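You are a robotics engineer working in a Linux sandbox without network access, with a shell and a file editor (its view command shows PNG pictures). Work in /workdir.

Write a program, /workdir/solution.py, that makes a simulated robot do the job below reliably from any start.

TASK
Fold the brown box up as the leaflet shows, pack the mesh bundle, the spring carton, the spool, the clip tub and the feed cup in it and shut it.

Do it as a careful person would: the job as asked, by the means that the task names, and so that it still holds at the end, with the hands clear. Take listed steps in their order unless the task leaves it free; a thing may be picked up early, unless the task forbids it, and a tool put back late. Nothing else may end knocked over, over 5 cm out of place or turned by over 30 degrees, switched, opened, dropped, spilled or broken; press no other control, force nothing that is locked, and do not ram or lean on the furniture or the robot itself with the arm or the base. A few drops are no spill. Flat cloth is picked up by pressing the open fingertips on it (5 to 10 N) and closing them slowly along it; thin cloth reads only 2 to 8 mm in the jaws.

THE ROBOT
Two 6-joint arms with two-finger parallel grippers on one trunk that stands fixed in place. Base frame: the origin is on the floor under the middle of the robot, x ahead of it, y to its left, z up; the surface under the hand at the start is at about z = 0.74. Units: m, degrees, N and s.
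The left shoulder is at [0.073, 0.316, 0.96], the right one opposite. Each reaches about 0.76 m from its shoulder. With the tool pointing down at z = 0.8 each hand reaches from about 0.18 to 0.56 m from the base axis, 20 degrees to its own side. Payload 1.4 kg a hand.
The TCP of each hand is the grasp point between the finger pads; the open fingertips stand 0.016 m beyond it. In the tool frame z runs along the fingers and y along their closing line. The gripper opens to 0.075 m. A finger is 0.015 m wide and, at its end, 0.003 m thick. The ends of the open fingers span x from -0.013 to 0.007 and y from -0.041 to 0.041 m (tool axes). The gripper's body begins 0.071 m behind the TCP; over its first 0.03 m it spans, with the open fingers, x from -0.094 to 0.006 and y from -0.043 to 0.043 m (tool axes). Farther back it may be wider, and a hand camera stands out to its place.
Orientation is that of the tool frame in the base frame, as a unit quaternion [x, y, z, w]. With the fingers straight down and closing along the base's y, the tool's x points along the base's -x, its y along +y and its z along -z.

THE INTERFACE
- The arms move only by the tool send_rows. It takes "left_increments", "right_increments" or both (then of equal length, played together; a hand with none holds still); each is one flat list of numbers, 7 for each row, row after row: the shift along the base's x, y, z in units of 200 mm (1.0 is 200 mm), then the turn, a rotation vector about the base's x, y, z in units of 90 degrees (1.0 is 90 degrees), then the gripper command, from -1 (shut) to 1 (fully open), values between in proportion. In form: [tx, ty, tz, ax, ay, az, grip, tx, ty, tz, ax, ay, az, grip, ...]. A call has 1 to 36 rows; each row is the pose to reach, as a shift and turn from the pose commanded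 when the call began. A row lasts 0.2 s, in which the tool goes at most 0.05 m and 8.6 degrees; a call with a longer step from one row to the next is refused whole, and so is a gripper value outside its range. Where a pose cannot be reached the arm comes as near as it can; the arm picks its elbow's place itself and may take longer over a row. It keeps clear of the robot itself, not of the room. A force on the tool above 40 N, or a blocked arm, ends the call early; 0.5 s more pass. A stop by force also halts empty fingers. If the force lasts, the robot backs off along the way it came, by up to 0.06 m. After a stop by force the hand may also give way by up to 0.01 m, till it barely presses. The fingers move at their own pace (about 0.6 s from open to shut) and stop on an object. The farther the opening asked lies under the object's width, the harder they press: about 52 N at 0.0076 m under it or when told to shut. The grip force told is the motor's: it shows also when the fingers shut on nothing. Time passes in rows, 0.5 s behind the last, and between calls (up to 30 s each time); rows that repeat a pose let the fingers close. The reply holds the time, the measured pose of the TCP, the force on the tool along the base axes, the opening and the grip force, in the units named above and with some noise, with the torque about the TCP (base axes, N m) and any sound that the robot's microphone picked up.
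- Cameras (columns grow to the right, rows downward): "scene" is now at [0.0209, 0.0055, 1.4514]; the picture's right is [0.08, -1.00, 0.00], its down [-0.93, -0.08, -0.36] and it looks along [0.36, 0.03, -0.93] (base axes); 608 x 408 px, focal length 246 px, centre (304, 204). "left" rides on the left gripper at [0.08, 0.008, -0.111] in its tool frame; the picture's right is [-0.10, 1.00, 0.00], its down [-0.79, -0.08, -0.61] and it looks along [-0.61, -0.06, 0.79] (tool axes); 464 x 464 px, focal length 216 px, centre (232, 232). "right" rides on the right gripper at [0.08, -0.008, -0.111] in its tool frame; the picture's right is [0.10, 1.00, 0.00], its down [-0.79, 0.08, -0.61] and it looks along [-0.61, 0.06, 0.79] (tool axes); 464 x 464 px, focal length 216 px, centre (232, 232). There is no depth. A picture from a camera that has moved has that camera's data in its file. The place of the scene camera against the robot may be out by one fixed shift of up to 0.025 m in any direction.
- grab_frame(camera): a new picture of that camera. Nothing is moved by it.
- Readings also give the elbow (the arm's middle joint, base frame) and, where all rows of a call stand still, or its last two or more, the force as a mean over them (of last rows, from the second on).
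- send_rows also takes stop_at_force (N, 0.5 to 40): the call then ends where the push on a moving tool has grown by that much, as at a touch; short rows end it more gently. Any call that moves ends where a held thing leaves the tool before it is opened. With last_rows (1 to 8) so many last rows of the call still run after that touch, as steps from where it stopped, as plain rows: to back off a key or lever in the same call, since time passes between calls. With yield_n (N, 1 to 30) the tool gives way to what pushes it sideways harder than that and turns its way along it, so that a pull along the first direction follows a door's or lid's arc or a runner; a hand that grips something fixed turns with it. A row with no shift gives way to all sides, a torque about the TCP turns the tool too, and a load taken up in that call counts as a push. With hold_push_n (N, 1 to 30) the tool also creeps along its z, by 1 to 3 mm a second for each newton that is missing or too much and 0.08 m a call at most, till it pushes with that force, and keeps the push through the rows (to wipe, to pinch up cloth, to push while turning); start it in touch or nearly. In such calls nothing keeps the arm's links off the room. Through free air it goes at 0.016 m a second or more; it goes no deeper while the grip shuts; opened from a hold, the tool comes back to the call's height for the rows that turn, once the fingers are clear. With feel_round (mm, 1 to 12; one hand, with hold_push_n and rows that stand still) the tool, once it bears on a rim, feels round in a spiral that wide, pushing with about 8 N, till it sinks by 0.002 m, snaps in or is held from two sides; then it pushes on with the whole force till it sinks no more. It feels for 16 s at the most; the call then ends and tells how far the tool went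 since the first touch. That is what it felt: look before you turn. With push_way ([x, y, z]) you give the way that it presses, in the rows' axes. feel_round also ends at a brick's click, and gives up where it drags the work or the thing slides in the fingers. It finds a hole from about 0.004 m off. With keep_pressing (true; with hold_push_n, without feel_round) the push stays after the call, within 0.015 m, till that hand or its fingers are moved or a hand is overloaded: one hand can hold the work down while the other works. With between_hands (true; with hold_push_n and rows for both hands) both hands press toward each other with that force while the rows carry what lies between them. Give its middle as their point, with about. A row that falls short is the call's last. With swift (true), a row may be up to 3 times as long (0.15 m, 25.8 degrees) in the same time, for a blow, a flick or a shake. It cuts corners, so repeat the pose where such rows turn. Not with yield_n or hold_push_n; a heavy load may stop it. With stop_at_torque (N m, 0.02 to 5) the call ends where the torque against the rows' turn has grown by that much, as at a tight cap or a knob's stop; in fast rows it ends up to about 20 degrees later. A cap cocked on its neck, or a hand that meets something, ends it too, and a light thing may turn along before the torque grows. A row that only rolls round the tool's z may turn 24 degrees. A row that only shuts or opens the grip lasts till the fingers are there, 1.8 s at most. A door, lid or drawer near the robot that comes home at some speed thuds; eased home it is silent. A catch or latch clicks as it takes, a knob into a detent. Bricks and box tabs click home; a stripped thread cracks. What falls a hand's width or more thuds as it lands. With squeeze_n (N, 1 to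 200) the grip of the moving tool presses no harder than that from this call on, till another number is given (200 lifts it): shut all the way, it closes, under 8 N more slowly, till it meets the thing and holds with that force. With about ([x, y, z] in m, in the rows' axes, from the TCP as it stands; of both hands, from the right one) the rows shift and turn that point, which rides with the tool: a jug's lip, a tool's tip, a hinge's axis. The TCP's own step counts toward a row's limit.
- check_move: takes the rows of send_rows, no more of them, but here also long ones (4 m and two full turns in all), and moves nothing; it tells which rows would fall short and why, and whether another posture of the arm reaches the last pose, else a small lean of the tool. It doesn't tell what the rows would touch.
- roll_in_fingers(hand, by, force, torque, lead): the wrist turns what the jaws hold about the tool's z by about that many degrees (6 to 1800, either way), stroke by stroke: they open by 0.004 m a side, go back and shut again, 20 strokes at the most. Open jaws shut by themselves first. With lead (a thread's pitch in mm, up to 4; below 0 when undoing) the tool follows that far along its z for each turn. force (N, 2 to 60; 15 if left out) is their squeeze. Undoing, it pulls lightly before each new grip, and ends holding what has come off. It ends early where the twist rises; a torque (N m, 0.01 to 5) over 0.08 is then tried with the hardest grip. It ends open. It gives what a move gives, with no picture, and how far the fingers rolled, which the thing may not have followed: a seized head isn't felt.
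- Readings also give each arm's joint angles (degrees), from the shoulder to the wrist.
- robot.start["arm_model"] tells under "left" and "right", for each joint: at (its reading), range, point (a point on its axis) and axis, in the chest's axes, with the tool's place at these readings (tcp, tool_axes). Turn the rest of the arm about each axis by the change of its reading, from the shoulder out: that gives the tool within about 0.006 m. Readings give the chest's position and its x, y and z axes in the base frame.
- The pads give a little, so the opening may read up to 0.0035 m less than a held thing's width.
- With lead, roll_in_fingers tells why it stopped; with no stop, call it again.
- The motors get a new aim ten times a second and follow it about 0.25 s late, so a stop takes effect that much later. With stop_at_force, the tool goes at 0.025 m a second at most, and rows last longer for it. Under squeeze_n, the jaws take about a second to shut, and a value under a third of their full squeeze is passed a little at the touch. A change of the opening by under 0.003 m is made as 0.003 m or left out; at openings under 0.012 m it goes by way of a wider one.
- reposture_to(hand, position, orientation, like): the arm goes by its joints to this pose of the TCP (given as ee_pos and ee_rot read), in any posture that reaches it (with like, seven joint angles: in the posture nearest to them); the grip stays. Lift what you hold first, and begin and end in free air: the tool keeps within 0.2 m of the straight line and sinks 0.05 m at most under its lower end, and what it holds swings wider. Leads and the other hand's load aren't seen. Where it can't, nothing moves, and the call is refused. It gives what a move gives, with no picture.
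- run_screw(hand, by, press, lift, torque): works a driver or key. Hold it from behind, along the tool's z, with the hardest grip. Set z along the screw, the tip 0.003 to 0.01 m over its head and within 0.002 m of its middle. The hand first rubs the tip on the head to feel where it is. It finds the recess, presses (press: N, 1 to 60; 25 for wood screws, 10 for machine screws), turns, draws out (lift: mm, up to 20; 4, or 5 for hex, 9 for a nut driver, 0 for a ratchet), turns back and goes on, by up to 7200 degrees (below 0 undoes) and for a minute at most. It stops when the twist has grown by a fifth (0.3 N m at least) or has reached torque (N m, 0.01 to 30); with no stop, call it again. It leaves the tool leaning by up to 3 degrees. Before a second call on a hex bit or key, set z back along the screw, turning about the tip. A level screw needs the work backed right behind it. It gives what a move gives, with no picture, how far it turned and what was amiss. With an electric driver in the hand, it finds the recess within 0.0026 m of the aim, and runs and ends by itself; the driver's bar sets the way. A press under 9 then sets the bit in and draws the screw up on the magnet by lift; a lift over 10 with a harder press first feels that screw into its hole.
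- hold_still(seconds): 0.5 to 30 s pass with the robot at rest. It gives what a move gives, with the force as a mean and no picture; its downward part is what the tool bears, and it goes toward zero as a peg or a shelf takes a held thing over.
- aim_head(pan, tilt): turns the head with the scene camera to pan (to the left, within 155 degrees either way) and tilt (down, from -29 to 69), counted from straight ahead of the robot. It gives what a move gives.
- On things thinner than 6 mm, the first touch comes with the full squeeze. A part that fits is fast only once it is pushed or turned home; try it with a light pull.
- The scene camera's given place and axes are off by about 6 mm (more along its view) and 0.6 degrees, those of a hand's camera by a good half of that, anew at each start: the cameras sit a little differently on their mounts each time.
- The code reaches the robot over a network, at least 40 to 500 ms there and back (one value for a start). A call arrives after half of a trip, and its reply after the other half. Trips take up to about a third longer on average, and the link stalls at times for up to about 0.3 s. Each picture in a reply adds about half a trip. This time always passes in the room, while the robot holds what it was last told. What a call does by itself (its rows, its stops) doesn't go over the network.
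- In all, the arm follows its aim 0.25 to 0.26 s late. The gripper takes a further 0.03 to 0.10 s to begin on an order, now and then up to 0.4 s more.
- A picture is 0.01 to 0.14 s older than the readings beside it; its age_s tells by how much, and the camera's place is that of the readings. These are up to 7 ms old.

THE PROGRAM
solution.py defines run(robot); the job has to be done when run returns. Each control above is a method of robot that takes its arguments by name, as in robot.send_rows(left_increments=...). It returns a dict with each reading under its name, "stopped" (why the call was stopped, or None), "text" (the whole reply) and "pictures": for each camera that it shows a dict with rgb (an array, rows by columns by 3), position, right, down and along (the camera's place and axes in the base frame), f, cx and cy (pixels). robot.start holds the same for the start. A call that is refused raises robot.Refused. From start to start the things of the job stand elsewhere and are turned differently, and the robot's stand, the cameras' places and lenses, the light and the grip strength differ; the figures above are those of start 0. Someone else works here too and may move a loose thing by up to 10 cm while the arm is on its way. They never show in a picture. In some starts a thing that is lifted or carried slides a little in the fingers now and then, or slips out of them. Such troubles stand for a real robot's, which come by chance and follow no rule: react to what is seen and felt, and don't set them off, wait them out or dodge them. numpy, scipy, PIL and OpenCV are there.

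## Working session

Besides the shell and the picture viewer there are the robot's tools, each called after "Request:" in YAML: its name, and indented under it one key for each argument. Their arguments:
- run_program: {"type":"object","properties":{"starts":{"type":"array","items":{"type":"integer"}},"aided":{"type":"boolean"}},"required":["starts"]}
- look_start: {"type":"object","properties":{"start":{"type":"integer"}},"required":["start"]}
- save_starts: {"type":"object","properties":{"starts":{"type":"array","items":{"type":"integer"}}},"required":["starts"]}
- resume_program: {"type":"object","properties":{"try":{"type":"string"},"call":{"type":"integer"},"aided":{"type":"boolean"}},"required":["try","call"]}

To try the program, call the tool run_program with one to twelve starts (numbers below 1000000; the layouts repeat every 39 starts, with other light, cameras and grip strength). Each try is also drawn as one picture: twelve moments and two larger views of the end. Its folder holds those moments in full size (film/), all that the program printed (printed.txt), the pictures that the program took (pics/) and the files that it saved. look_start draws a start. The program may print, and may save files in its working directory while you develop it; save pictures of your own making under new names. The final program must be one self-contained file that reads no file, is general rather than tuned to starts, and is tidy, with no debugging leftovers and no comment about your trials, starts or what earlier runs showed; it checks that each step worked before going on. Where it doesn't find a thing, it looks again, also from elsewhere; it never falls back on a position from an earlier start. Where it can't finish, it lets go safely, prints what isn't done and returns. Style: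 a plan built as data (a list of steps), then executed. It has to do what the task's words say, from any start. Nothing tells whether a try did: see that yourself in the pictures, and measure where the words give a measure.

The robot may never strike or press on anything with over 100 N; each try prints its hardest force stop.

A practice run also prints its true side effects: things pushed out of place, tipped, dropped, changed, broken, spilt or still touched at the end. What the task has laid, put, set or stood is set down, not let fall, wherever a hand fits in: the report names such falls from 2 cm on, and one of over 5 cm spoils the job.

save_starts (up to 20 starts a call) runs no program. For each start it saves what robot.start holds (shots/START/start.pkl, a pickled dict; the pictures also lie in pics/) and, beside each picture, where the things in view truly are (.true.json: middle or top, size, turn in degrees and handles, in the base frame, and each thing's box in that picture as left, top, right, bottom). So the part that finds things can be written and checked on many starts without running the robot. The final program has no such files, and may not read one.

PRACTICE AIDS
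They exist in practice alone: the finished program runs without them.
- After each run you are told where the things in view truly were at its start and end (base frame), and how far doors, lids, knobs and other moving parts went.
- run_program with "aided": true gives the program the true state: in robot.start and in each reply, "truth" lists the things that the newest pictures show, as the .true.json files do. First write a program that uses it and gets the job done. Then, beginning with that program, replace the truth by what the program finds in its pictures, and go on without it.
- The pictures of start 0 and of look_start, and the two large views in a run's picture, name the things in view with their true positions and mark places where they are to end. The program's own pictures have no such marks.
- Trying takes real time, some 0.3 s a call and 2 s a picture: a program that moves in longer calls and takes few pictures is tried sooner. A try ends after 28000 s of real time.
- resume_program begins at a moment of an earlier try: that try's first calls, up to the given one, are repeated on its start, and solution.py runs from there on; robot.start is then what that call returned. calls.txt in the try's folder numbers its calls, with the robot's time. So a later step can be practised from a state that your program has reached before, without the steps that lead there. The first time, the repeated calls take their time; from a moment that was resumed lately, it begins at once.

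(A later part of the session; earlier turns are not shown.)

View /workdir/m.png

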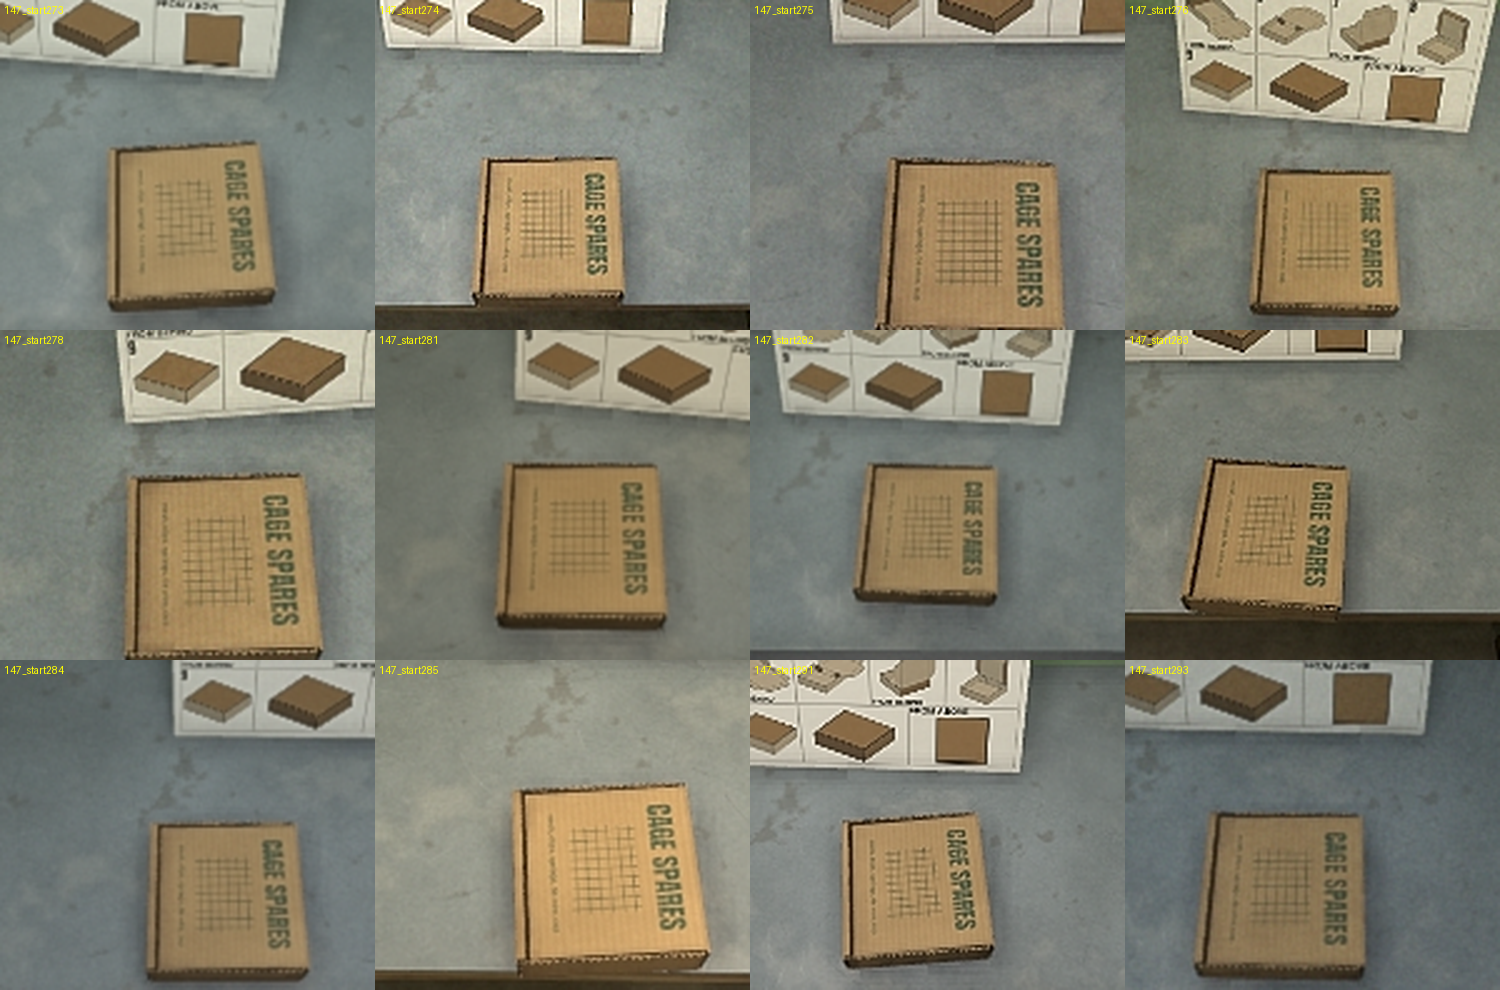

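Request:
run_program:
  starts: [277,279,280,286,287,288,289,290,292,298,304,307]

```text
start 277: the program ran to its end; ended at 1970 s after 906 calls; force stops 1, the hardest at 40 N; side effects: none; picture: runs/148_start277/film.png
truly, at the start (base frame, m): brown box middle [0.286, -0.059, 0.741], turned -4.0 degrees; mesh bundle middle [0.301, 0.34, 0.75], turned 115.0 degrees; brown box inside top [0.286, -0.058, 0.743], turned -4.0 degrees; spring carton middle [0.361, -0.518, 0.753], turned 166.0 degrees; spool middle [0.393, 0.386, 0.752], turned -105.0 degrees; clip tub middle [0.451, 0.272, 0.754], turned -94.0 degrees; feed cup middle [0.415, -0.327, 0.755], turned 109.0 degrees; brown box lid middle [0.302, 0.151, 0.741], turned to 0.0 degrees (shut 90.0, open 0.0); brown box left lid wing middle [0.199, 0.162, 0.741], turned to 0.0 degrees (shut 90.0, open 0.0); brown box lid flap middle [0.309, 0.25, 0.741], turned to 0.0 degrees (shut 90.0, open 0.0); brown box back wall middle [0.294, 0.049, 0.741], turned to -0.0 degrees (shut 90.0, open 0.0); brown box right lid wing middle [0.405, 0.146, 0.741], turned to 0.0 degrees (shut 90.0, open 0.0); brown box front wall middle [0.278, -0.167, 0.741], turned to -0.0 degrees (shut 90.0, open 0.0); brown box wall top middle [0.276, -0.192, 0.741], turned to -0.0 degrees (shut 90.0, open 0.0); brown box left back ear middle [0.181, 0.056, 0.741], turned to 0.0 degrees (shut 90.0, open 0.0); brown box left side middle [0.173, -0.051, 0.741], turned to 0.0 degrees (shut 90.0, open 0.0)
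truly, at the end (base frame, m): brown box middle [0.336, -0.012, 0.741], turned -2.0 degrees; mesh bundle middle [0.3, -0.042, 0.753], turned 178.0 degrees; brown box inside top [0.336, -0.01, 0.743], turned -2.0 degrees; spring carton middle [0.375, -0.045, 0.756], turned 177.0 degrees; spool middle [0.391, 0.028, 0.755], turned -123.0 degrees; clip tub middle [0.333, 0.026, 0.757], turned -113.0 degrees; brown box wall top middle [0.334, -0.095, 0.785], turned to 77.1 degrees (shut 90.0, open 0.0); brown box left front ear middle [0.269, -0.093, 0.763], turned to 89.6 degrees (shut 90.0, open 0.0); brown box front wall middle [0.334, -0.098, 0.763], turned to 89.5 degrees (shut 90.0, open 0.0); brown box inner wall middle [0.334, -0.091, 0.765], turned to 101.7 degrees (shut 90.0, open 0.0); brown box left back ear middle [0.272, 0.074, 0.763], turned to 90.0 degrees (shut 90.0, open 0.0); brown box back wall middle [0.339, 0.076, 0.763], turned to 87.4 degrees (shut 90.0, open 0.0)
truly, parts that move: brown box lid turns from 90 (shut) to 0 (open) degrees: 0 at the start, -1.2 to 94.9 on the way, 94.9 at the end; brown box left lid wing turns from 90 (shut) to 0 (open) degrees: 0 at the start, 0 to 156.2 on the way, 87.5 at the end; brown box lid flap turns from 90 (shut) to 0 (open) degrees: 0 at the start, 0 to 131.2 on the way, 84.7 at the end; brown box back wall turns from 90 (shut) to 0 (open) degrees: -0 at the start, -0.5 to 89.1 on the way, 87.4 at the end; brown box right lid wing turns from 90 (shut) to 0 (open) degrees: 0 at the start, 0 to 164.6 on the way, 91 at the end; brown box front wall turns from 90 (shut) to 0 (open) degrees: -0 at the start, -13.1 to 90.7 on the way, 89.5 at the end; brown box wall top turns from 90 (shut) to 0 (open) degrees: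 -0 at the start, -1.1 to 79.6 on the way, 77.1 at the end; brown box left back ear turns from 90 (shut) to 0 (open) degrees: 0 at the start, -24.3 to 170.4 on the way, 90 at the end
pack the mesh bundle: the mesh bundle slipped out

start 279: the program ran to its end; ended at 2019 s after 1078 calls; force stops 4, the hardest at 40 N; side effects: none; picture: runs/148_start279/film.png
truly, at the start (base frame, m): brown box middle [0.41, -0.126, 0.741], turned 6.0 degrees; mesh bundle middle [0.549, 0.241, 0.75], turned -141.0 degrees; brown box inside top [0.409, -0.124, 0.743], turned 6.0 degrees; spring carton middle [0.318, -0.37, 0.753], turned 62.0 degrees; spool middle [0.388, 0.398, 0.752], turned -174.0 degrees; clip tub middle [0.522, 0.416, 0.754], turned 120.0 degrees; feed cup middle [0.505, -0.459, 0.755], turned 76.0 degrees; brown box left side middle [0.297, -0.138, 0.741], turned to 0.0 degrees (shut 90.0, open 0.0); brown box left front ear middle [0.309, -0.247, 0.741], turned to -0.0 degrees (shut 90.0, open 0.0); brown box left back ear middle [0.286, -0.03, 0.741], turned to 0.0 degrees (shut 90.0, open 0.0); brown box front wall middle [0.421, -0.234, 0.741], turned to -0.0 degrees (shut 90.0, open 0.0); brown box wall top middle [0.423, -0.258, 0.741], turned to -0.0 degrees (shut 90.0, open 0.0); brown box back wall middle [0.399, -0.018, 0.741], turned to -0.0 degrees (shut 90.0, open 0.0); brown box inner wall middle [0.426, -0.283, 0.741], turned to 0.0 degrees (shut 90.0, open 0.0); brown box left lid wing middle [0.285, 0.076, 0.741], turned to 0.0 degrees (shut 90.0, open 0.0); brown box right side middle [0.522, -0.114, 0.741], turned to 0.0 degrees (shut 90.0, open 0.0)
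truly, at the end (base frame, m): brown box middle [0.337, -0.008, 0.741], turned 0.0 degrees; mesh bundle middle [0.298, -0.038, 0.753], turned 180.0 degrees; brown box inside top [0.337, -0.006, 0.743], turned 0.0 degrees; spring carton middle [0.378, -0.041, 0.756], turned 0.0 degrees; spool middle [0.397, 0.034, 0.755], turned 173.0 degrees; clip tub middle [0.33, 0.032, 0.757], turned 104.0 degrees; brown box wall top middle [0.337, -0.091, 0.785], turned to 76.7 degrees (shut 90.0, open 0.0); brown box left back ear middle [0.27, 0.075, 0.763], turned to 91.5 degrees (shut 90.0, open 0.0); brown box left front ear middle [0.272, -0.091, 0.763], turned to 89.6 degrees (shut 90.0, open 0.0); brown box back wall middle [0.338, 0.079, 0.763], turned to 88.5 degrees (shut 90.0, open 0.0); brown box front wall middle [0.337, -0.095, 0.763], turned to 89.5 degrees (shut 90.0, open 0.0); brown box inner wall middle [0.337, -0.088, 0.765], turned to 102.1 degrees (shut 90.0, open 0.0); brown box right back ear middle [0.405, 0.074, 0.763], turned to 91.5 degrees (shut 90.0, open 0.0)
truly, parts that move: brown box left side turns from 90 (shut) to 0 (open) degrees: 0 at the start, 0 to 146 on the way, 88.4 at the end; brown box left front ear turns from 90 (shut) to 0 (open) degrees: -0 at the start, -26.5 to 155.2 on the way, 89.6 at the end; brown box left back ear turns from 90 (shut) to 0 (open) degrees: 0 at the start, -26.5 to 171.4 on the way, 91.5 at the end; brown box front wall turns from 90 (shut) to 0 (open) degrees: -0 at the start, -0.8 to 90.8 on the way, 89.5 at the end; brown box wall top turns from 90 (shut) to 0 (open) degrees: -0 at the start, -1.4 to 80 on the way, 76.7 at the end; brown box back wall turns from 90 (shut) to 0 (open) degrees: -0 at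 the start, -0.3 to 89.1 on the way, 88.5 at the end; brown box inner wall turns from 90 (shut) to 0 (open) degrees: 0 at the start, 0 to 130.3 on the way, 102.1 at the end; brown box left lid wing turns from 90 (shut) to 0 (open) degrees: 0 at the start, 0 to 166.1 on the way, 90.1 at the end
pack the clip tub: the clip tub is not in its place
pack the clip tub: the clip tub is not in its place

start 280: the program ran to its end; ended at 2025 s after 989 calls; force stops 3, the hardest at 40 N; side effects: none; picture: runs/148_start280/film.png
truly, at the start (base frame, m): brown box middle [0.392, -0.021, 0.741], turned -20.0 degrees; mesh bundle middle [0.294, 0.39, 0.75], turned -126.0 degrees; brown box inside top [0.393, -0.019, 0.743], turned -20.0 degrees; spring carton middle [0.383, -0.302, 0.753], turned -139.0 degrees; spool middle [0.59, 0.452, 0.752], turned -41.0 degrees; clip tub middle [0.619, 0.325, 0.754], turned -68.0 degrees; feed cup middle [0.502, -0.314, 0.755], turned 7.0 degrees; brown box left lid wing middle [0.367, 0.216, 0.741], turned to 0.0 degrees (shut 90.0, open 0.0); brown box left back ear middle [0.322, 0.119, 0.741], turned to 0.0 degrees (shut 90.0, open 0.0); brown box lid middle [0.463, 0.178, 0.741], turned to 0.0 degrees (shut 90.0, open 0.0); brown box back wall middle [0.428, 0.081, 0.741], turned to -0.0 degrees (shut 90.0, open 0.0); brown box lid flap middle [0.496, 0.271, 0.741], turned to 0.0 degrees (shut 90.0, open 0.0); brown box left side middle [0.285, 0.017, 0.741], turned to 0.0 degrees (shut 90.0, open 0.0); brown box right lid wing middle [0.562, 0.146, 0.741], turned to 0.0 degrees (shut 90.0, open 0.0); brown box right back ear middle [0.535, 0.043, 0.741], turned to 0.0 degrees (shut 90.0,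 open 0.0); brown box inner wall middle [0.339, -0.169, 0.741], turned to 0.0 degrees (shut 90.0, open 0.0)
truly, at the end (base frame, m): brown box middle [0.337, 0.013, 0.741], turned -3.0 degrees; mesh bundle middle [0.295, -0.018, 0.753], turned 177.0 degrees; brown box inside top [0.337, 0.015, 0.743], turned -3.0 degrees; spring carton middle [0.38, -0.022, 0.756], turned 178.0 degrees; spool middle [0.39, 0.052, 0.755], turned 66.0 degrees; clip tub middle [0.334, 0.052, 0.757], turned -58.0 degrees; brown box left back ear middle [0.274, 0.099, 0.763], turned to 91.1 degrees (shut 90.0, open 0.0); brown box wall top middle [0.333, -0.07, 0.785], turned to 77.8 degrees (shut 90.0, open 0.0); brown box left front ear middle [0.268, -0.067, 0.763], turned to 89.6 degrees (shut 90.0, open 0.0); brown box back wall middle [0.342, 0.1, 0.763], turned to 88.2 degrees (shut 90.0, open 0.0); brown box front wall middle [0.333, -0.073, 0.763], turned to 89.5 degrees (shut 90.0, open 0.0); brown box inner wall middle [0.333, -0.066, 0.765], turned to 101.1 degrees (shut 90.0, open 0.0)
truly, parts that move: brown box left lid wing turns from 90 (shut) to 0 (open) degrees: 0 at the start, 0 to 167.6 on the way, 91 at the end; brown box left back ear turns from 90 (shut) to 0 (open) degrees: 0 at the start, -25.4 to 171.3 on the way, 91.1 at the end; brown box lid turns from 90 (shut) to 0 (open) degrees: 0 at the start, -1.4 to 94.2 on the way, 94.1 at the end; brown box back wall turns from 90 (shut) to 0 (open) degrees: -0 at the start, -0.3 to 88.2 on the way, 88.2 at the end; brown box lid flap turns from 90 (shut) to 0 (open) degrees: 0 at the start, 0 to 127.7 on the way, 85.8 at the end; brown box left side turns from 90 (shut) to 0 (open) degrees: 0 at the start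, 0 to 145.5 on the way, 89.5 at the end; brown box right lid wing turns from 90 (shut) to 0 (open) degrees: 0 at the start, 0 to 163.7 on the way, 89.7 at the end; brown box right back ear turns from 90 (shut) to 0 (open) degrees: 0 at the start, -17.1 to 172 on the way, 83.9 at the end
pack the spool: the spool is not in the fingers

start 286: the program ran to its end; ended at 1644 s after 863 calls; force stops 1, the hardest at 40 N; side effects: none; picture: runs/148_start286/film.png
truly, at the start (base frame, m): brown box middle [0.392, 0.117, 0.741], turned 141.0 degrees; mesh bundle middle [0.303, 0.477, 0.75], turned -14.0 degrees; brown box inside top [0.391, 0.116, 0.743], turned 141.0 degrees; spring carton middle [0.464, -0.382, 0.753], turned 179.0 degrees; spool middle [0.524, 0.398, 0.752], turned -22.0 degrees; clip tub middle [0.286, 0.368, 0.754], turned 141.0 degrees; feed cup middle [0.462, -0.137, 0.755], turned 15.0 degrees; brown box right front ear middle [0.373, 0.274, 0.741], turned to 0.0 degrees (shut 90.0, open 0.0); brown box right side middle [0.304, 0.188, 0.741], turned to 0.0 degrees (shut 90.0, open 0.0); brown box front wall middle [0.46, 0.201, 0.741], turned to -0.0 degrees (shut 90.0, open 0.0); brown box wall top middle [0.476, 0.22, 0.741], turned to -0.0 degrees (shut 90.0, open 0.0); brown box inner wall middle [0.491, 0.239, 0.741], turned to 0.0 degrees (shut 90.0, open 0.0); brown box right back ear middle [0.236, 0.104, 0.741], turned to 0.0 degrees (shut 90.0, open 0.0); brown box left lid wing middle [0.338, -0.115, 0.741], turned to 0.0 degrees (shut 90.0, open 0.0); brown box lid flap middle [0.197, -0.124, 0.741], turned to 0.0 degrees (shut 90.0, open 0.0); brown box back wall middle [0.324, 0.033, 0.741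], turned to -0.0 degrees (shut 90.0, open 0.0)
truly, at the end (base frame, m): brown box middle [0.337, 0.024, 0.741], turned -180.0 degrees; mesh bundle middle [0.297, -0.016, 0.753], turned 0.0 degrees; brown box inside top [0.337, 0.022, 0.743], turned -180.0 degrees; spring carton middle [0.378, -0.018, 0.756], turned 179.0 degrees; spool middle [0.39, 0.057, 0.755], turned -67.0 degrees; clip tub middle [0.332, 0.056, 0.757], turned 111.0 degrees; feed cup middle [0.281, 0.054, 0.758], turned 18.0 degrees; brown box wall top middle [0.336, 0.107, 0.785], turned to 77.7 degrees (shut 90.0, open 0.0); brown box front wall middle [0.336, 0.11, 0.763], turned to 89.5 degrees (shut 90.0, open 0.0); brown box inner wall middle [0.336, 0.103, 0.765], turned to 101.1 degrees (shut 90.0, open 0.0); brown box lid flap middle [0.336, 0.099, 0.761], turned to 84.9 degrees (shut 90.0, open 0.0); brown box right back ear middle [0.27, -0.06, 0.763], turned to 90.2 degrees (shut 90.0, open 0.0); brown box back wall middle [0.337, -0.064, 0.763], turned to 87.6 degrees (shut 90.0, open 0.0)
truly, parts that move: brown box right front ear turns from 90 (shut) to 0 (open) degrees: 0 at the start, -29.1 to 153.8 on the way, 89.5 at the end; brown box right side turns from 90 (shut) to 0 (open) degrees: 0 at the start, 0 to 147.2 on the way, 89.6 at the end; brown box front wall turns from 90 (shut) to 0 (open) degrees: -0 at the start, -0.9 to 90.7 on the way, 89.5 at the end; brown box wall top turns from 90 (shut) to 0 (open) degrees: -0 at the start, -1 to 80.3 on the way, 77.7 at the end; brown box inner wall turns from 90 (shut) to 0 (open) degrees: 0 at the start, 0 to 130.4 on the way, 101.1 at the end; brown box right back ear turns from 90 (shut) to 0 (open) degrees: 0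 at the start, -29.1 to 172 on the way, 90.2 at the end; brown box left lid wing turns from 90 (shut) to 0 (open) degrees: 0 at the start, 0 to 166.1 on the way, 90 at the end; brown box lid flap turns from 90 (shut) to 0 (open) degrees: 0 at the start, 0 to 127.6 on the way, 84.9 at the end
square the blank: stopped in row 4 (right hand): the force on the tool passed its limit at 40 N (the readings are from after the stop); the commanded pose is now the measured one

start 287: the program ran to its end; ended at 1763 s after 910 calls; force stops 3, the hardest at 40 N; side effects: none; picture: runs/148_start287/film.png
truly, at the start (base frame, m): brown box middle [0.508, 0.057, 0.741], turned -169.0 degrees; mesh bundle middle [0.644, 0.272, 0.75], turned -153.0 degrees; brown box inside top [0.508, 0.056, 0.743], turned -169.0 degrees; spring carton middle [0.545, -0.431, 0.753], turned -179.0 degrees; spool middle [0.781, 0.284, 0.752], turned -92.0 degrees; clip tub middle [0.519, 0.432, 0.754], turned 72.0 degrees; feed cup middle [0.347, -0.256, 0.755], turned -164.0 degrees; brown box right back ear middle [0.418, -0.07, 0.741], turned to 0.0 degrees (shut 90.0, open 0.0); brown box right side middle [0.397, 0.035, 0.741], turned to 0.0 degrees (shut 90.0, open 0.0); brown box right lid wing middle [0.448, -0.173, 0.741], turned to 0.0 degrees (shut 90.0, open 0.0); brown box right front ear middle [0.376, 0.144, 0.741], turned to -0.0 degrees (shut 90.0, open 0.0); brown box back wall middle [0.529, -0.049, 0.741], turned to -0.0 degrees (shut 90.0, open 0.0); brown box lid middle [0.549, -0.15, 0.741], turned to 0.0 degrees (shut 90.0, open 0.0); brown box inner wall middle [0.477, 0.212, 0.741], turned to 0.0 degrees (shut 90.0, open 0.0); brown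 box front wall middle [0.487, 0.164, 0.741], turned to -0.0 degrees (shut 90.0, open 0.0)
truly, at the end (base frame, m): brown box middle [0.384, 0.008, 0.741], turned -178.0 degrees; mesh bundle middle [0.345, -0.032, 0.753], turned -178.0 degrees; brown box inside top [0.384, 0.006, 0.743], turned -178.0 degrees; spring carton middle [0.426, -0.029, 0.756], turned -179.0 degrees; spool middle [0.433, 0.042, 0.755], turned -115.0 degrees; clip tub middle [0.376, 0.043, 0.757], turned -2.0 degrees; feed cup middle [0.325, 0.038, 0.758], turned -164.0 degrees; brown box wall top middle [0.382, 0.091, 0.785], turned to 79.4 degrees (shut 90.0, open 0.0); brown box right back ear middle [0.319, -0.076, 0.763], turned to 91.6 degrees (shut 90.0, open 0.0); brown box front wall middle [0.381, 0.095, 0.763], turned to 89.4 degrees (shut 90.0, open 0.0); brown box inner wall middle [0.382, 0.088, 0.765], turned to 99.5 degrees (shut 90.0, open 0.0); brown box back wall middle [0.386, -0.079, 0.763], turned to 88.6 degrees (shut 90.0, open 0.0); brown box lid flap middle [0.382, 0.084, 0.761], turned to 86.3 degrees (shut 90.0, open 0.0)
truly, parts that move: brown box right back ear turns from 90 (shut) to 0 (open) degrees: 0 at the start, -27.9 to 172 on the way, 91.6 at the end; brown box right side turns from 90 (shut) to 0 (open) degrees: 0 at the start, 0 to 146.6 on the way, 89.5 at the end; brown box right lid wing turns from 90 (shut) to 0 (open) degrees: 0 at the start, 0 to 161.2 on the way, 87.5 at the end; brown box right front ear turns from 90 (shut) to 0 (open) degrees: -0 at the start, -27.9 to 155 on the way, 89.5 at the end; brown box back wall turns from 90 (shut) to 0 (open) degrees: -0 at the start, -0.5 to 89.1 on the way, 88.6 at the end; brown box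 lid turns from 90 (shut) to 0 (open) degrees: 0 at the start, -1.2 to 93.8 on the way, 93.7 at the end; brown box inner wall turns from 90 (shut) to 0 (open) degrees: 0 at the start, 0 to 130.1 on the way, 99.5 at the end; brown box front wall turns from 90 (shut) to 0 (open) degrees: -0 at the start, -0.6 to 90.6 on the way, 89.4 at the end

start 288: the program ran to its end; ended at 1838 s after 935 calls; force stops 2, the hardest at 40 N; side effects: none; picture: runs/148_start288/film.png
truly, at the start (base frame, m): brown box middle [0.357, 0.178, 0.741], turned -176.0 degrees; mesh bundle middle [0.318, 0.503, 0.75], turned -113.0 degrees; brown box inside top [0.357, 0.176, 0.743], turned -176.0 degrees; spring carton middle [0.412, -0.193, 0.753], turned 178.0 degrees; spool middle [0.33, 0.408, 0.752], turned -98.0 degrees; clip tub middle [0.481, 0.421, 0.754], turned 12.0 degrees; feed cup middle [0.549, -0.202, 0.755], turned 34.0 degrees; brown box right lid wing middle [0.269, -0.043, 0.741], turned to 0.0 degrees (shut 90.0, open 0.0); brown box right back ear middle [0.252, 0.063, 0.741], turned to 0.0 degrees (shut 90.0, open 0.0); brown box lid middle [0.372, -0.033, 0.741], turned to 0.0 degrees (shut 90.0, open 0.0); brown box back wall middle [0.365, 0.07, 0.741], turned to -0.0 degrees (shut 90.0, open 0.0); brown box lid flap middle [0.379, -0.131, 0.741], turned to 0.0 degrees (shut 90.0, open 0.0); brown box right side middle [0.244, 0.17, 0.741], turned to 0.0 degrees (shut 90.0, open 0.0); brown box wall top middle [0.348, 0.311, 0.741], turned to -0.0 degrees (shut 90.0, open 0.0); brown box inner wall middle [0.346, 0.335, 0.741], turned to 0.0 degrees (shut 90.0, open 0.0); brown box front wall middle [0.35, 0.286, 0.741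], turned to -0.0 degrees (shut 90.0, open 0.0)
truly, at the end (base frame, m): brown box middle [0.341, 0.039, 0.741], turned -177.0 degrees; mesh bundle middle [0.304, -0.001, 0.753], turned -177.0 degrees; brown box inside top [0.341, 0.037, 0.743], turned -177.0 degrees; spring carton middle [0.387, 0.002, 0.756], turned -177.0 degrees; spool middle [0.391, 0.074, 0.755], turned -171.0 degrees; clip tub middle [0.334, 0.074, 0.757], turned -2.0 degrees; feed cup middle [0.282, 0.07, 0.758], turned 109.0 degrees; brown box wall top middle [0.338, 0.123, 0.785], turned to 76.8 degrees (shut 90.0, open 0.0); brown box front wall middle [0.337, 0.126, 0.763], turned to 89.5 degrees (shut 90.0, open 0.0); brown box inner wall middle [0.338, 0.119, 0.765], turned to 102.0 degrees (shut 90.0, open 0.0); brown box lid flap middle [0.338, 0.114, 0.761], turned to 84.7 degrees (shut 90.0, open 0.0); brown box right back ear middle [0.278, -0.047, 0.763], turned to 89.9 degrees (shut 90.0, open 0.0); brown box back wall middle [0.345, -0.048, 0.763], turned to 87.3 degrees (shut 90.0, open 0.0)
truly, parts that move: brown box right lid wing turns from 90 (shut) to 0 (open) degrees: 0 at the start, 0 to 165.7 on the way, 88.7 at the end; brown box right back ear turns from 90 (shut) to 0 (open) degrees: 0 at the start, -34 to 172 on the way, 89.9 at the end; brown box lid turns from 90 (shut) to 0 (open) degrees: 0 at the start, -1.3 to 95 on the way, 95 at the end; brown box back wall turns from 90 (shut) to 0 (open) degrees: -0 at the start, -0.5 to 87.3 on the way, 87.3 at the end; brown box lid flap turns from 90 (shut) to 0 (open) degrees: 0 at the start, 0 to 120 on the way, 84.7 at the end; brown box right side turns from 90 (shut) to 0 (open) degrees: 0 at the start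, 0 to 148.5 on the way, 89.6 at the end; brown box wall top turns from 90 (shut) to 0 (open) degrees: -0 at the start, -1.3 to 79.6 on the way, 76.8 at the end; brown box inner wall turns from 90 (shut) to 0 (open) degrees: 0 at the start, 0 to 130 on the way, 102 at the end

start 289: the program ran to its end; ended at 1840 s after 979 calls; force stops 0; side effects: none; picture: runs/148_start289/film.png
truly, at the start (base frame, m): brown box middle [0.482, 0.04, 0.741], turned 177.0 degrees; mesh bundle middle [0.343, 0.293, 0.75], turned -152.0 degrees; brown box inside top [0.482, 0.038, 0.743], turned 177.0 degrees; spring carton middle [0.297, -0.233, 0.753], turned 103.0 degrees; spool middle [0.657, 0.232, 0.752], turned -60.0 degrees; clip tub middle [0.545, 0.306, 0.754], turned -18.0 degrees; feed cup middle [0.437, -0.436, 0.755], turned 25.0 degrees; brown box right front ear middle [0.376, 0.157, 0.741], turned to -0.0 degrees (shut 90.0, open 0.0); brown box right back ear middle [0.363, -0.061, 0.741], turned to 0.0 degrees (shut 90.0, open 0.0); brown box right lid wing middle [0.367, -0.168, 0.741], turned to 0.0 degrees (shut 90.0, open 0.0); brown box right side middle [0.369, 0.046, 0.741], turned to 0.0 degrees (shut 90.0, open 0.0); brown box front wall middle [0.488, 0.148, 0.741], turned to -0.0 degrees (shut 90.0, open 0.0); brown box wall top middle [0.49, 0.173, 0.741], turned to -0.0 degrees (shut 90.0, open 0.0); brown box inner wall middle [0.491, 0.197, 0.741], turned to 0.0 degrees (shut 90.0, open 0.0); brown box back wall middle [0.476, -0.068, 0.741], turned to -0.0 degrees (shut 90.0, open 0.0); brown box lid middle [0.47, -0.171, 0.741], turned to 0.0 degrees (shut 90.0, open 0.0)
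truly, at the end (base frame, m): brown box middle [0.339, -0.009, 0.741], turned -179.0 degrees; mesh bundle middle [0.301, -0.048, 0.753], turned -180.0 degrees; brown box inside top [0.339, -0.01, 0.743], turned -179.0 degrees; spring carton middle [0.38, -0.05, 0.756], turned 1.0 degrees; spool middle [0.389, 0.025, 0.755], turned -45.0 degrees; clip tub middle [0.333, 0.024, 0.757], turned 42.0 degrees; feed cup middle [0.28, 0.02, 0.758], turned 39.0 degrees; brown box right back ear middle [0.273, -0.092, 0.763], turned to 93.3 degrees (shut 90.0, open 0.0); brown box back wall middle [0.34, -0.096, 0.763], turned to 88.1 degrees (shut 90.0, open 0.0); brown box wall top middle [0.337, 0.075, 0.785], turned to 77.1 degrees (shut 90.0, open 0.0); brown box front wall middle [0.337, 0.078, 0.763], turned to 89.5 degrees (shut 90.0, open 0.0); brown box left back ear middle [0.407, -0.09, 0.763], turned to 92.0 degrees (shut 90.0, open 0.0); brown box inner wall middle [0.337, 0.071, 0.765], turned to 101.7 degrees (shut 90.0, open 0.0); brown box lid flap middle [0.338, 0.067, 0.762], turned to 86.3 degrees (shut 90.0, open 0.0)
truly, parts that move: brown box right front ear turns from 90 (shut) to 0 (open) degrees: -0 at the start, -27.9 to 155.7 on the way, 89.5 at the end; brown box right back ear turns from 90 (shut) to 0 (open) degrees: 0 at the start, -27.9 to 172 on the way, 93.3 at the end; brown box right lid wing turns from 90 (shut) to 0 (open) degrees: 0 at the start, 0 to 166.1 on the way, 90.9 at the end; brown box right side turns from 90 (shut) to 0 (open) degrees: 0 at the start, 0 to 146.6 on the way, 89.5 at the end; brown box front wall turns from 90 (shut) to 0 (open) degrees: -0 at the start, -0.6 to 91 on the way, 89.5 at the end; brown box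 wall top turns from 90 (shut) to 0 (open) degrees: -0 at the start, -1.2 to 79.7 on the way, 77.1 at the end; brown box inner wall turns from 90 (shut) to 0 (open) degrees: 0 at the start, 0 to 130.2 on the way, 101.7 at the end; brown box back wall turns from 90 (shut) to 0 (open) degrees: -0 at the start, -0.4 to 90.7 on the way, 88.1 at the end

start 290: the program ran to its end; ended at 2319 s after 1040 calls; force stops 7, the hardest at 42 N; side effects: none; picture: runs/148_start290/film.png
truly, at the start (base frame, m): brown box middle [0.411, 0.209, 0.741], turned 173.0 degrees; mesh bundle middle [0.536, 0.513, 0.75], turned -80.0 degrees; brown box inside top [0.41, 0.207, 0.743], turned 173.0 degrees; spring carton middle [0.249, -0.258, 0.753], turned 73.0 degrees; spool middle [0.424, 0.462, 0.752], turned 146.0 degrees; clip tub middle [0.606, 0.379, 0.754], turned 63.0 degrees; feed cup middle [0.494, -0.153, 0.755], turned -151.0 degrees; brown box right front ear middle [0.311, 0.332, 0.741], turned to -0.0 degrees (shut 90.0, open 0.0); brown box wall top middle [0.426, 0.341, 0.741], turned to -0.0 degrees (shut 90.0, open 0.0); brown box inner wall middle [0.429, 0.365, 0.741], turned to 0.0 degrees (shut 90.0, open 0.0); brown box front wall middle [0.423, 0.316, 0.741], turned to -0.0 degrees (shut 90.0, open 0.0); brown box right side middle [0.298, 0.222, 0.741], turned to 0.0 degrees (shut 90.0, open 0.0); brown box lid flap middle [0.374, -0.099, 0.741], turned to 0.0 degrees (shut 90.0, open 0.0); brown box left front ear middle [0.536, 0.305, 0.741], turned to -0.0 degrees (shut 90.0, open 0.0); brown box right back ear middle [0.286, 0.115, 0.741], turned to 0.0 degrees (shut 90.0, open 0.0); brown box back wall middle [0.398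, 0.101, 0.741], turned to -0.0 degrees (shut 90.0, open 0.0)
truly, at the end (base frame, m): brown box middle [0.341, 0.036, 0.741], turned 178.0 degrees; mesh bundle middle [0.301, -0.001, 0.753], turned -4.0 degrees; brown box inside top [0.34, 0.035, 0.743], turned 178.0 degrees; spring carton middle [0.38, -0.006, 0.756], turned -3.0 degrees; spool middle [0.393, 0.067, 0.755], turned 144.0 degrees; clip tub middle [0.336, 0.069, 0.757], turned 76.0 degrees; feed cup middle [0.285, 0.067, 0.758], turned -155.0 degrees; brown box wall top middle [0.344, 0.12, 0.785], turned to 78.4 degrees (shut 90.0, open 0.0); brown box front wall middle [0.344, 0.123, 0.763], turned to 89.5 degrees (shut 90.0, open 0.0); brown box inner wall middle [0.344, 0.116, 0.765], turned to 100.4 degrees (shut 90.0, open 0.0); brown box lid flap middle [0.344, 0.112, 0.761], turned to 86.3 degrees (shut 90.0, open 0.0); brown box right back ear middle [0.27, -0.043, 0.763], turned to 91.7 degrees (shut 90.0, open 0.0); brown box right side middle [0.249, 0.04, 0.763], turned to 89.5 degrees (shut 90.0, open 0.0); brown box right lid wing middle [0.254, 0.036, 0.765], turned to 92.2 degrees (shut 90.0, open 0.0); brown box back wall middle [0.337, -0.051, 0.763], turned to 88.6 degrees (shut 90.0, open 0.0)
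truly, parts that move: brown box right front ear turns from 90 (shut) to 0 (open) degrees: -0 at the start, -24 to 153.9 on the way, 89.5 at the end; brown box wall top turns from 90 (shut) to 0 (open) degrees: -0 at the start, -1 to 81.1 on the way, 78.4 at the end; brown box inner wall turns from 90 (shut) to 0 (open) degrees: 0 at the start, 0 to 131.2 on the way, 100.4 at the end; brown box front wall turns from 90 (shut) to 0 (open) degrees: -0 at the start, -0.6 to 91 on the way, 89.5 at the end; brown box right side turns from 90 (shut) to 0 (open) degrees: 0 at the start, 0 to 145.1 on the way, 89.5 at the end; brown box lid flap turns from 90 (shut) to 0 (open) degrees: 0 at the start, 0 to 126.6 on the way, 86.3 at the end; brown box left front ear turns from 90 (shut) to 0 (open) degrees: -0 at the start, -11.8 to 157.3 on the way, 89.5 at the end; brown box right back ear turns from 90 (shut) to 0 (open) degrees: 0 at the start, -24 to 172 on the way, 91.7 at the end
fold the near side up: the near side stands at 72 degrees

start 292: the program ran to its end; ended at 1840 s after 998 calls; force stops 2, the hardest at 40 N; side effects: none; picture: runs/148_start292/film.png
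truly, at the start (base frame, m): brown box middle [0.3, -0.06, 0.741], turned 6.0 degrees; mesh bundle middle [0.364, 0.446, 0.75], turned -14.0 degrees; brown box inside top [0.3, -0.059, 0.743], turned 6.0 degrees; spring carton middle [0.416, -0.499, 0.753], turned 15.0 degrees; spool middle [0.218, 0.379, 0.752], turned 29.0 degrees; clip tub middle [0.364, 0.349, 0.754], turned 71.0 degrees; feed cup middle [0.353, -0.355, 0.755], turned -18.0 degrees; brown box lid middle [0.279, 0.15, 0.741], turned to 0.0 degrees (shut 90.0, open 0.0); brown box back wall middle [0.289, 0.047, 0.741], turned to -0.0 degrees (shut 90.0, open 0.0); brown box right lid wing middle [0.382, 0.163, 0.741], turned to 0.0 degrees (shut 90.0, open 0.0); brown box right back ear middle [0.402, 0.058, 0.741], turned to 0.0 degrees (shut 90.0, open 0.0); brown box lid flap middle [0.269, 0.248, 0.741], turned to 0.0 degrees (shut 90.0, open 0.0); brown box left lid wing middle [0.176, 0.142, 0.741], turned to 0.0 degrees (shut 90.0, open 0.0); brown box left side middle [0.188, -0.072, 0.741], turned to 0.0 degrees (shut 90.0, open 0.0); brown box front wall middle [0.311, -0.168, 0.741], turned to -0.0 degrees (shut 90.0, open 0.0); brown box left back ear middle [0.177, 0.035, 0.741], turned to 0.0 degrees (shut 90.0, open 0.0)
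truly, at the end (base frame, m): brown box middle [0.329, -0.014, 0.741], turned -1.0 degrees; mesh bundle middle [0.288, -0.044, 0.753], turned -1.0 degrees; brown box inside top [0.329, -0.012, 0.743], turned -1.0 degrees; spring carton middle [0.371, -0.047, 0.756], turned -1.0 degrees; spool middle [0.382, 0.027, 0.755], turned -34.0 degrees; clip tub middle [0.324, 0.027, 0.757], turned 68.0 degrees; brown box wall top middle [0.328, -0.097, 0.785], turned to 76.7 degrees (shut 90.0, open 0.0); brown box left front ear middle [0.264, -0.096, 0.763], turned to 89.6 degrees (shut 90.0, open 0.0); brown box front wall middle [0.328, -0.1, 0.763], turned to 89.5 degrees (shut 90.0, open 0.0); brown box inner wall middle [0.329, -0.093, 0.765], turned to 102.1 degrees (shut 90.0, open 0.0); brown box left back ear middle [0.263, 0.07, 0.763], turned to 90.2 degrees (shut 90.0, open 0.0); brown box back wall middle [0.33, 0.074, 0.763], turned to 87.5 degrees (shut 90.0, open 0.0)
truly, parts that move: brown box lid turns from 90 (shut) to 0 (open) degrees: 0 at the start, -1.4 to 94.9 on the way, 94.8 at the end; brown box back wall turns from 90 (shut) to 0 (open) degrees: -0 at the start, -0.4 to 87.5 on the way, 87.5 at the end; brown box right lid wing turns from 90 (shut) to 0 (open) degrees: 0 at the start, 0 to 163.8 on the way, 88.2 at the end; brown box right back ear turns from 90 (shut) to 0 (open) degrees: 0 at the start, -16.8 to 172 on the way, 86.2 at the end; brown box lid flap turns from 90 (shut) to 0 (open) degrees: 0 at the start, 0 to 124.5 on the way, 84.9 at the end; brown box left lid wing turns from 90 (shut) to 0 (open) degrees: 0 at the start, 0 to 167.1 on the way, 90.4 at the end; brown box left side turns from 90 (shut) to 0 (open) degrees: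 0 at the start, 0 to 147.6 on the way, 89.6 at the end; brown box front wall turns from 90 (shut) to 0 (open) degrees: -0 at the start, -11.1 to 90.7 on the way, 89.5 at the end
turn the front ears in: the front ears spring back

start 298: the program ran to its end; ended at 1852 s after 955 calls; force stops 3, the hardest at 40 N; side effects: none; picture: runs/148_start298/film.png
truly, at the start (base frame, m): brown box middle [0.378, 0.141, 0.741], turned -178.0 degrees; mesh bundle middle [0.301, 0.398, 0.75], turned -98.0 degrees; brown box inside top [0.379, 0.139, 0.743], turned -178.0 degrees; spring carton middle [0.365, -0.343, 0.753], turned -99.0 degrees; spool middle [0.402, 0.428, 0.752], turned 62.0 degrees; clip tub middle [0.54, 0.387, 0.754], turned -44.0 degrees; feed cup middle [0.518, -0.258, 0.755], turned 28.0 degrees; brown box right front ear middle [0.263, 0.248, 0.741], turned to -0.0 degrees (shut 90.0, open 0.0); brown box front wall middle [0.376, 0.249, 0.741], turned to -0.0 degrees (shut 90.0, open 0.0); brown box wall top middle [0.375, 0.274, 0.741], turned to -0.0 degrees (shut 90.0, open 0.0); brown box inner wall middle [0.374, 0.299, 0.741], turned to 0.0 degrees (shut 90.0, open 0.0); brown box right side middle [0.265, 0.138, 0.741], turned to 0.0 degrees (shut 90.0, open 0.0); brown box lid flap middle [0.387, -0.169, 0.741], turned to 0.0 degrees (shut 90.0, open 0.0); brown box left front ear middle [0.488, 0.254, 0.741], turned to -0.0 degrees (shut 90.0, open 0.0); brown box left side middle [0.492, 0.144, 0.741], turned to 0.0 degrees (shut 90.0, open 0.0); brown box right back ear middle [0.268, 0.03, 0.741], turned to 0.0 degrees (shut 90.0, open 0.0)
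truly, at the end (base frame, m): brown box middle [0.337, 0.022, 0.741], turned -177.0 degrees; mesh bundle middle [0.301, -0.018, 0.753], turned -177.0 degrees; brown box inside top [0.337, 0.021, 0.743], turned -177.0 degrees; spring carton middle [0.382, -0.016, 0.756], turned -178.0 degrees; spool middle [0.389, 0.058, 0.755], turned 48.0 degrees; clip tub middle [0.332, 0.057, 0.757], turned 66.0 degrees; feed cup middle [0.277, 0.051, 0.758], turned 45.0 degrees; brown box wall top middle [0.333, 0.106, 0.785], turned to 77.2 degrees (shut 90.0, open 0.0); brown box right front ear middle [0.269, 0.103, 0.763], turned to 89.6 degrees (shut 90.0, open 0.0); brown box front wall middle [0.333, 0.109, 0.763], turned to 89.5 degrees (shut 90.0, open 0.0); brown box inner wall middle [0.333, 0.102, 0.765], turned to 101.6 degrees (shut 90.0, open 0.0); brown box lid flap middle [0.334, 0.098, 0.761], turned to 84.9 degrees (shut 90.0, open 0.0); brown box right back ear middle [0.274, -0.064, 0.763], turned to 90.2 degrees (shut 90.0, open 0.0); brown box back wall middle [0.341, -0.065, 0.763], turned to 87.5 degrees (shut 90.0, open 0.0)
truly, parts that move: brown box right front ear turns from 90 (shut) to 0 (open) degrees: -0 at the start, -23.5 to 152.2 on the way, 89.6 at the end; brown box front wall turns from 90 (shut) to 0 (open) degrees: -0 at the start, -0.4 to 91.2 on the way, 89.5 at the end; brown box wall top turns from 90 (shut) to 0 (open) degrees: -0 at the start, -1.6 to 79.7 on the way, 77.2 at the end; brown box inner wall turns from 90 (shut) to 0 (open) degrees: 0 at the start, 0 to 130.7 on the way, 101.6 at the end; brown box right side turns from 90 (shut) to 0 (open) degrees: 0 at the start, 0 to 144.8 on the way, 89.6 at the end; brown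 box lid flap turns from 90 (shut) to 0 (open) degrees: 0 at the start, 0 to 118.4 on the way, 84.9 at the end; brown box left front ear turns from 90 (shut) to 0 (open) degrees: -0 at the start, -13.9 to 164.2 on the way, 89.5 at the end; brown box left side turns from 90 (shut) to 0 (open) degrees: 0 at the start, 0 to 141.1 on the way, 89.6 at the end
get the clip tub out of the way: the clip tub is not in the fingers

start 304: the program ran to its end; ended at 1885 s after 983 calls; force stops 2, the hardest at 40 N; side effects: none; picture: runs/148_start304/film.png
truly, at the start (base frame, m): brown box middle [0.458, -0.036, 0.741], turned 32.0 degrees; mesh bundle middle [0.521, 0.417, 0.75], turned -18.0 degrees; brown box inside top [0.457, -0.035, 0.743], turned 32.0 degrees; spring carton middle [0.537, -0.385, 0.753], turned -20.0 degrees; spool middle [0.729, 0.248, 0.752], turned 5.0 degrees; clip tub middle [0.531, 0.292, 0.754], turned -47.0 degrees; feed cup middle [0.389, -0.35, 0.755], turned 98.0 degrees; brown box right lid wing middle [0.431, 0.2, 0.741], turned to 0.0 degrees (shut 90.0, open 0.0); brown box left front ear middle [0.422, -0.19, 0.741], turned to 0.0 degrees (shut 90.0, open 0.0); brown box lid flap middle [0.292, 0.225, 0.741], turned to 0.0 degrees (shut 90.0, open 0.0); brown box lid middle [0.345, 0.142, 0.741], turned to -0.0 degrees (shut 90.0, open 0.0); brown box left side middle [0.363, -0.097, 0.741], turned to 0.0 degrees (shut 90.0, open 0.0); brown box back wall middle [0.4, 0.055, 0.741], turned to -0.0 degrees (shut 90.0, open 0.0); brown box left lid wing middle [0.256, 0.089, 0.741], turned to 0.0 degrees (shut 90.0, open 0.0); brown box right back ear middle [0.496, 0.115, 0.741], turned to 0.0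 degrees (shut 90.0, open 0.0); brown box front wall middle [0.516, -0.128, 0.741], turned to -0.0 degrees (shut 90.0, open 0.0)
truly, at the end (base frame, m): brown box middle [0.385, -0.023, 0.741], turned 4.0 degrees; mesh bundle middle [0.352, -0.056, 0.754], turned 4.0 degrees; brown box inside top [0.385, -0.021, 0.743], turned 4.0 degrees; spring carton middle [0.429, -0.053, 0.756], turned 3.0 degrees; spool middle [0.434, 0.02, 0.755], turned 25.0 degrees; clip tub middle [0.381, 0.019, 0.757], turned -58.0 degrees; brown box left front ear middle [0.326, -0.11, 0.763], turned to 89.6 degrees (shut 90.0, open 0.0); brown box wall top middle [0.39, -0.106, 0.785], turned to 77.6 degrees (shut 90.0, open 0.0); brown box front wall middle [0.391, -0.109, 0.763], turned to 89.5 degrees (shut 90.0, open 0.0); brown box inner wall middle [0.39, -0.102, 0.765], turned to 101.2 degrees (shut 90.0, open 0.0); brown box left back ear middle [0.313, 0.056, 0.763], turned to 91.1 degrees (shut 90.0, open 0.0); brown box back wall middle [0.38, 0.065, 0.763], turned to 87.4 degrees (shut 90.0, open 0.0)
truly, parts that move: brown box right lid wing turns from 90 (shut) to 0 (open) degrees: 0 at the start, 0 to 164.6 on the way, 88.4 at the end; brown box left front ear turns from 90 (shut) to 0 (open) degrees: 0 at the start, -26.7 to 156.6 on the way, 89.6 at the end; brown box lid flap turns from 90 (shut) to 0 (open) degrees: 0 at the start, 0 to 129.6 on the way, 85.4 at the end; brown box lid turns from 90 (shut) to 0 (open) degrees: -0 at the start, -1.7 to 94.4 on the way, 94.3 at the end; brown box left side turns from 90 (shut) to 0 (open) degrees: 0 at the start, 0 to 145.9 on the way, 89.5 at the end; brown box back wall turns from 90 (shut) to 0 (open) degrees: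 -0 at the start, -0.7 to 87.4 on the way, 87.4 at the end; brown box left lid wing turns from 90 (shut) to 0 (open) degrees: 0 at the start, 0 to 167 on the way, 90.8 at the end; brown box right back ear turns from 90 (shut) to 0 (open) degrees: 0 at the start, -11.6 to 172 on the way, 86.5 at the end
turn the back ears in: the back ears spring back

start 307: the program ran to its end; ended at 1740 s after 919 calls; force stops 0; side effects: none; picture: runs/148_start307/film.png
truly, at the start (base frame, m): brown box middle [0.497, 0.038, 0.741], turned -173.0 degrees; mesh bundle middle [0.436, 0.337, 0.75], turned 29.0 degrees; brown box inside top [0.497, 0.036, 0.743], turned -173.0 degrees; spring carton middle [0.37, -0.309, 0.753], turned -167.0 degrees; spool middle [0.746, 0.282, 0.752], turned 96.0 degrees; clip tub middle [0.671, 0.368, 0.754], turned 124.0 degrees; feed cup middle [0.344, -0.145, 0.755], turned -30.0 degrees; brown box right front ear middle [0.371, 0.134, 0.741], turned to -0.0 degrees (shut 90.0, open 0.0); brown box inner wall middle [0.478, 0.194, 0.741], turned to 0.0 degrees (shut 90.0, open 0.0); brown box wall top middle [0.481, 0.17, 0.741], turned to -0.0 degrees (shut 90.0, open 0.0); brown box front wall middle [0.484, 0.145, 0.741], turned to -0.0 degrees (shut 90.0, open 0.0); brown box right side middle [0.384, 0.024, 0.741], turned to 0.0 degrees (shut 90.0, open 0.0); brown box right back ear middle [0.398, -0.083, 0.741], turned to 0.0 degrees (shut 90.0, open 0.0); brown box right lid wing middle [0.42, -0.187, 0.741], turned to 0.0 degrees (shut 90.0, open 0.0); brown box left front ear middle [0.596, 0.161, 0.741], turned to -0.0 degrees (shut 90.0, open 0.0); brown box back wall middle [0.51, -0.07,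 0.741], turned to -0.0 degrees (shut 90.0, open 0.0)
truly, at the end (base frame, m): brown box middle [0.392, 0.002, 0.741], turned 179.0 degrees; mesh bundle middle [0.35, -0.034, 0.753], turned -4.0 degrees; brown box inside top [0.392, 0.0, 0.743], turned 179.0 degrees; spring carton middle [0.43, -0.04, 0.756], turned 178.0 degrees; spool middle [0.445, 0.033, 0.755], turned 80.0 degrees; clip tub middle [0.386, 0.035, 0.757], turned 94.0 degrees; feed cup middle [0.336, 0.036, 0.758], turned -45.0 degrees; brown box right front ear middle [0.33, 0.087, 0.763], turned to 89.6 degrees (shut 90.0, open 0.0); brown box wall top middle [0.394, 0.085, 0.785], turned to 77.8 degrees (shut 90.0, open 0.0); brown box right back ear middle [0.323, -0.079, 0.763], turned to 92.0 degrees (shut 90.0, open 0.0); brown box front wall middle [0.394, 0.089, 0.763], turned to 89.5 degrees (shut 90.0, open 0.0); brown box inner wall middle [0.394, 0.082, 0.765], turned to 101.1 degrees (shut 90.0, open 0.0); brown box back wall middle [0.39, -0.085, 0.763], turned to 88.8 degrees (shut 90.0, open 0.0); brown box lid flap middle [0.394, 0.078, 0.761], turned to 86.5 degrees (shut 90.0, open 0.0)
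truly, parts that move: brown box right front ear turns from 90 (shut) to 0 (open) degrees: -0 at the start, -28.2 to 154.1 on the way, 89.6 at the end; brown box inner wall turns from 90 (shut) to 0 (open) degrees: 0 at the start, 0 to 130.2 on the way, 101.1 at the end; brown box wall top turns from 90 (shut) to 0 (open) degrees: -0 at the start, -1.1 to 80.2 on the way, 77.8 at the end; brown box front wall turns from 90 (shut) to 0 (open) degrees: -0 at the start, -0.6 to 90.7 on the way, 89.5 at the end; brown box right side turns from 90 (shut) to 0 (open) degrees: 0 at the start, 0 to 146.9 on the way, 89.5 at the end; brown box right back ear turns from 90 (shut) to 0 (open) degrees: 0 at the start, -28.1 to 172 on the way, 92 at the end; brown box right lid wing turns from 90 (shut) to 0 (open) degrees: 0 at the start, 0 to 168.6 on the way, 91.5 at the end; brown box left front ear turns from 90 (shut) to 0 (open) degrees: -0 at the start, -17.8 to 166.4 on the way, 89.5 at the end
```

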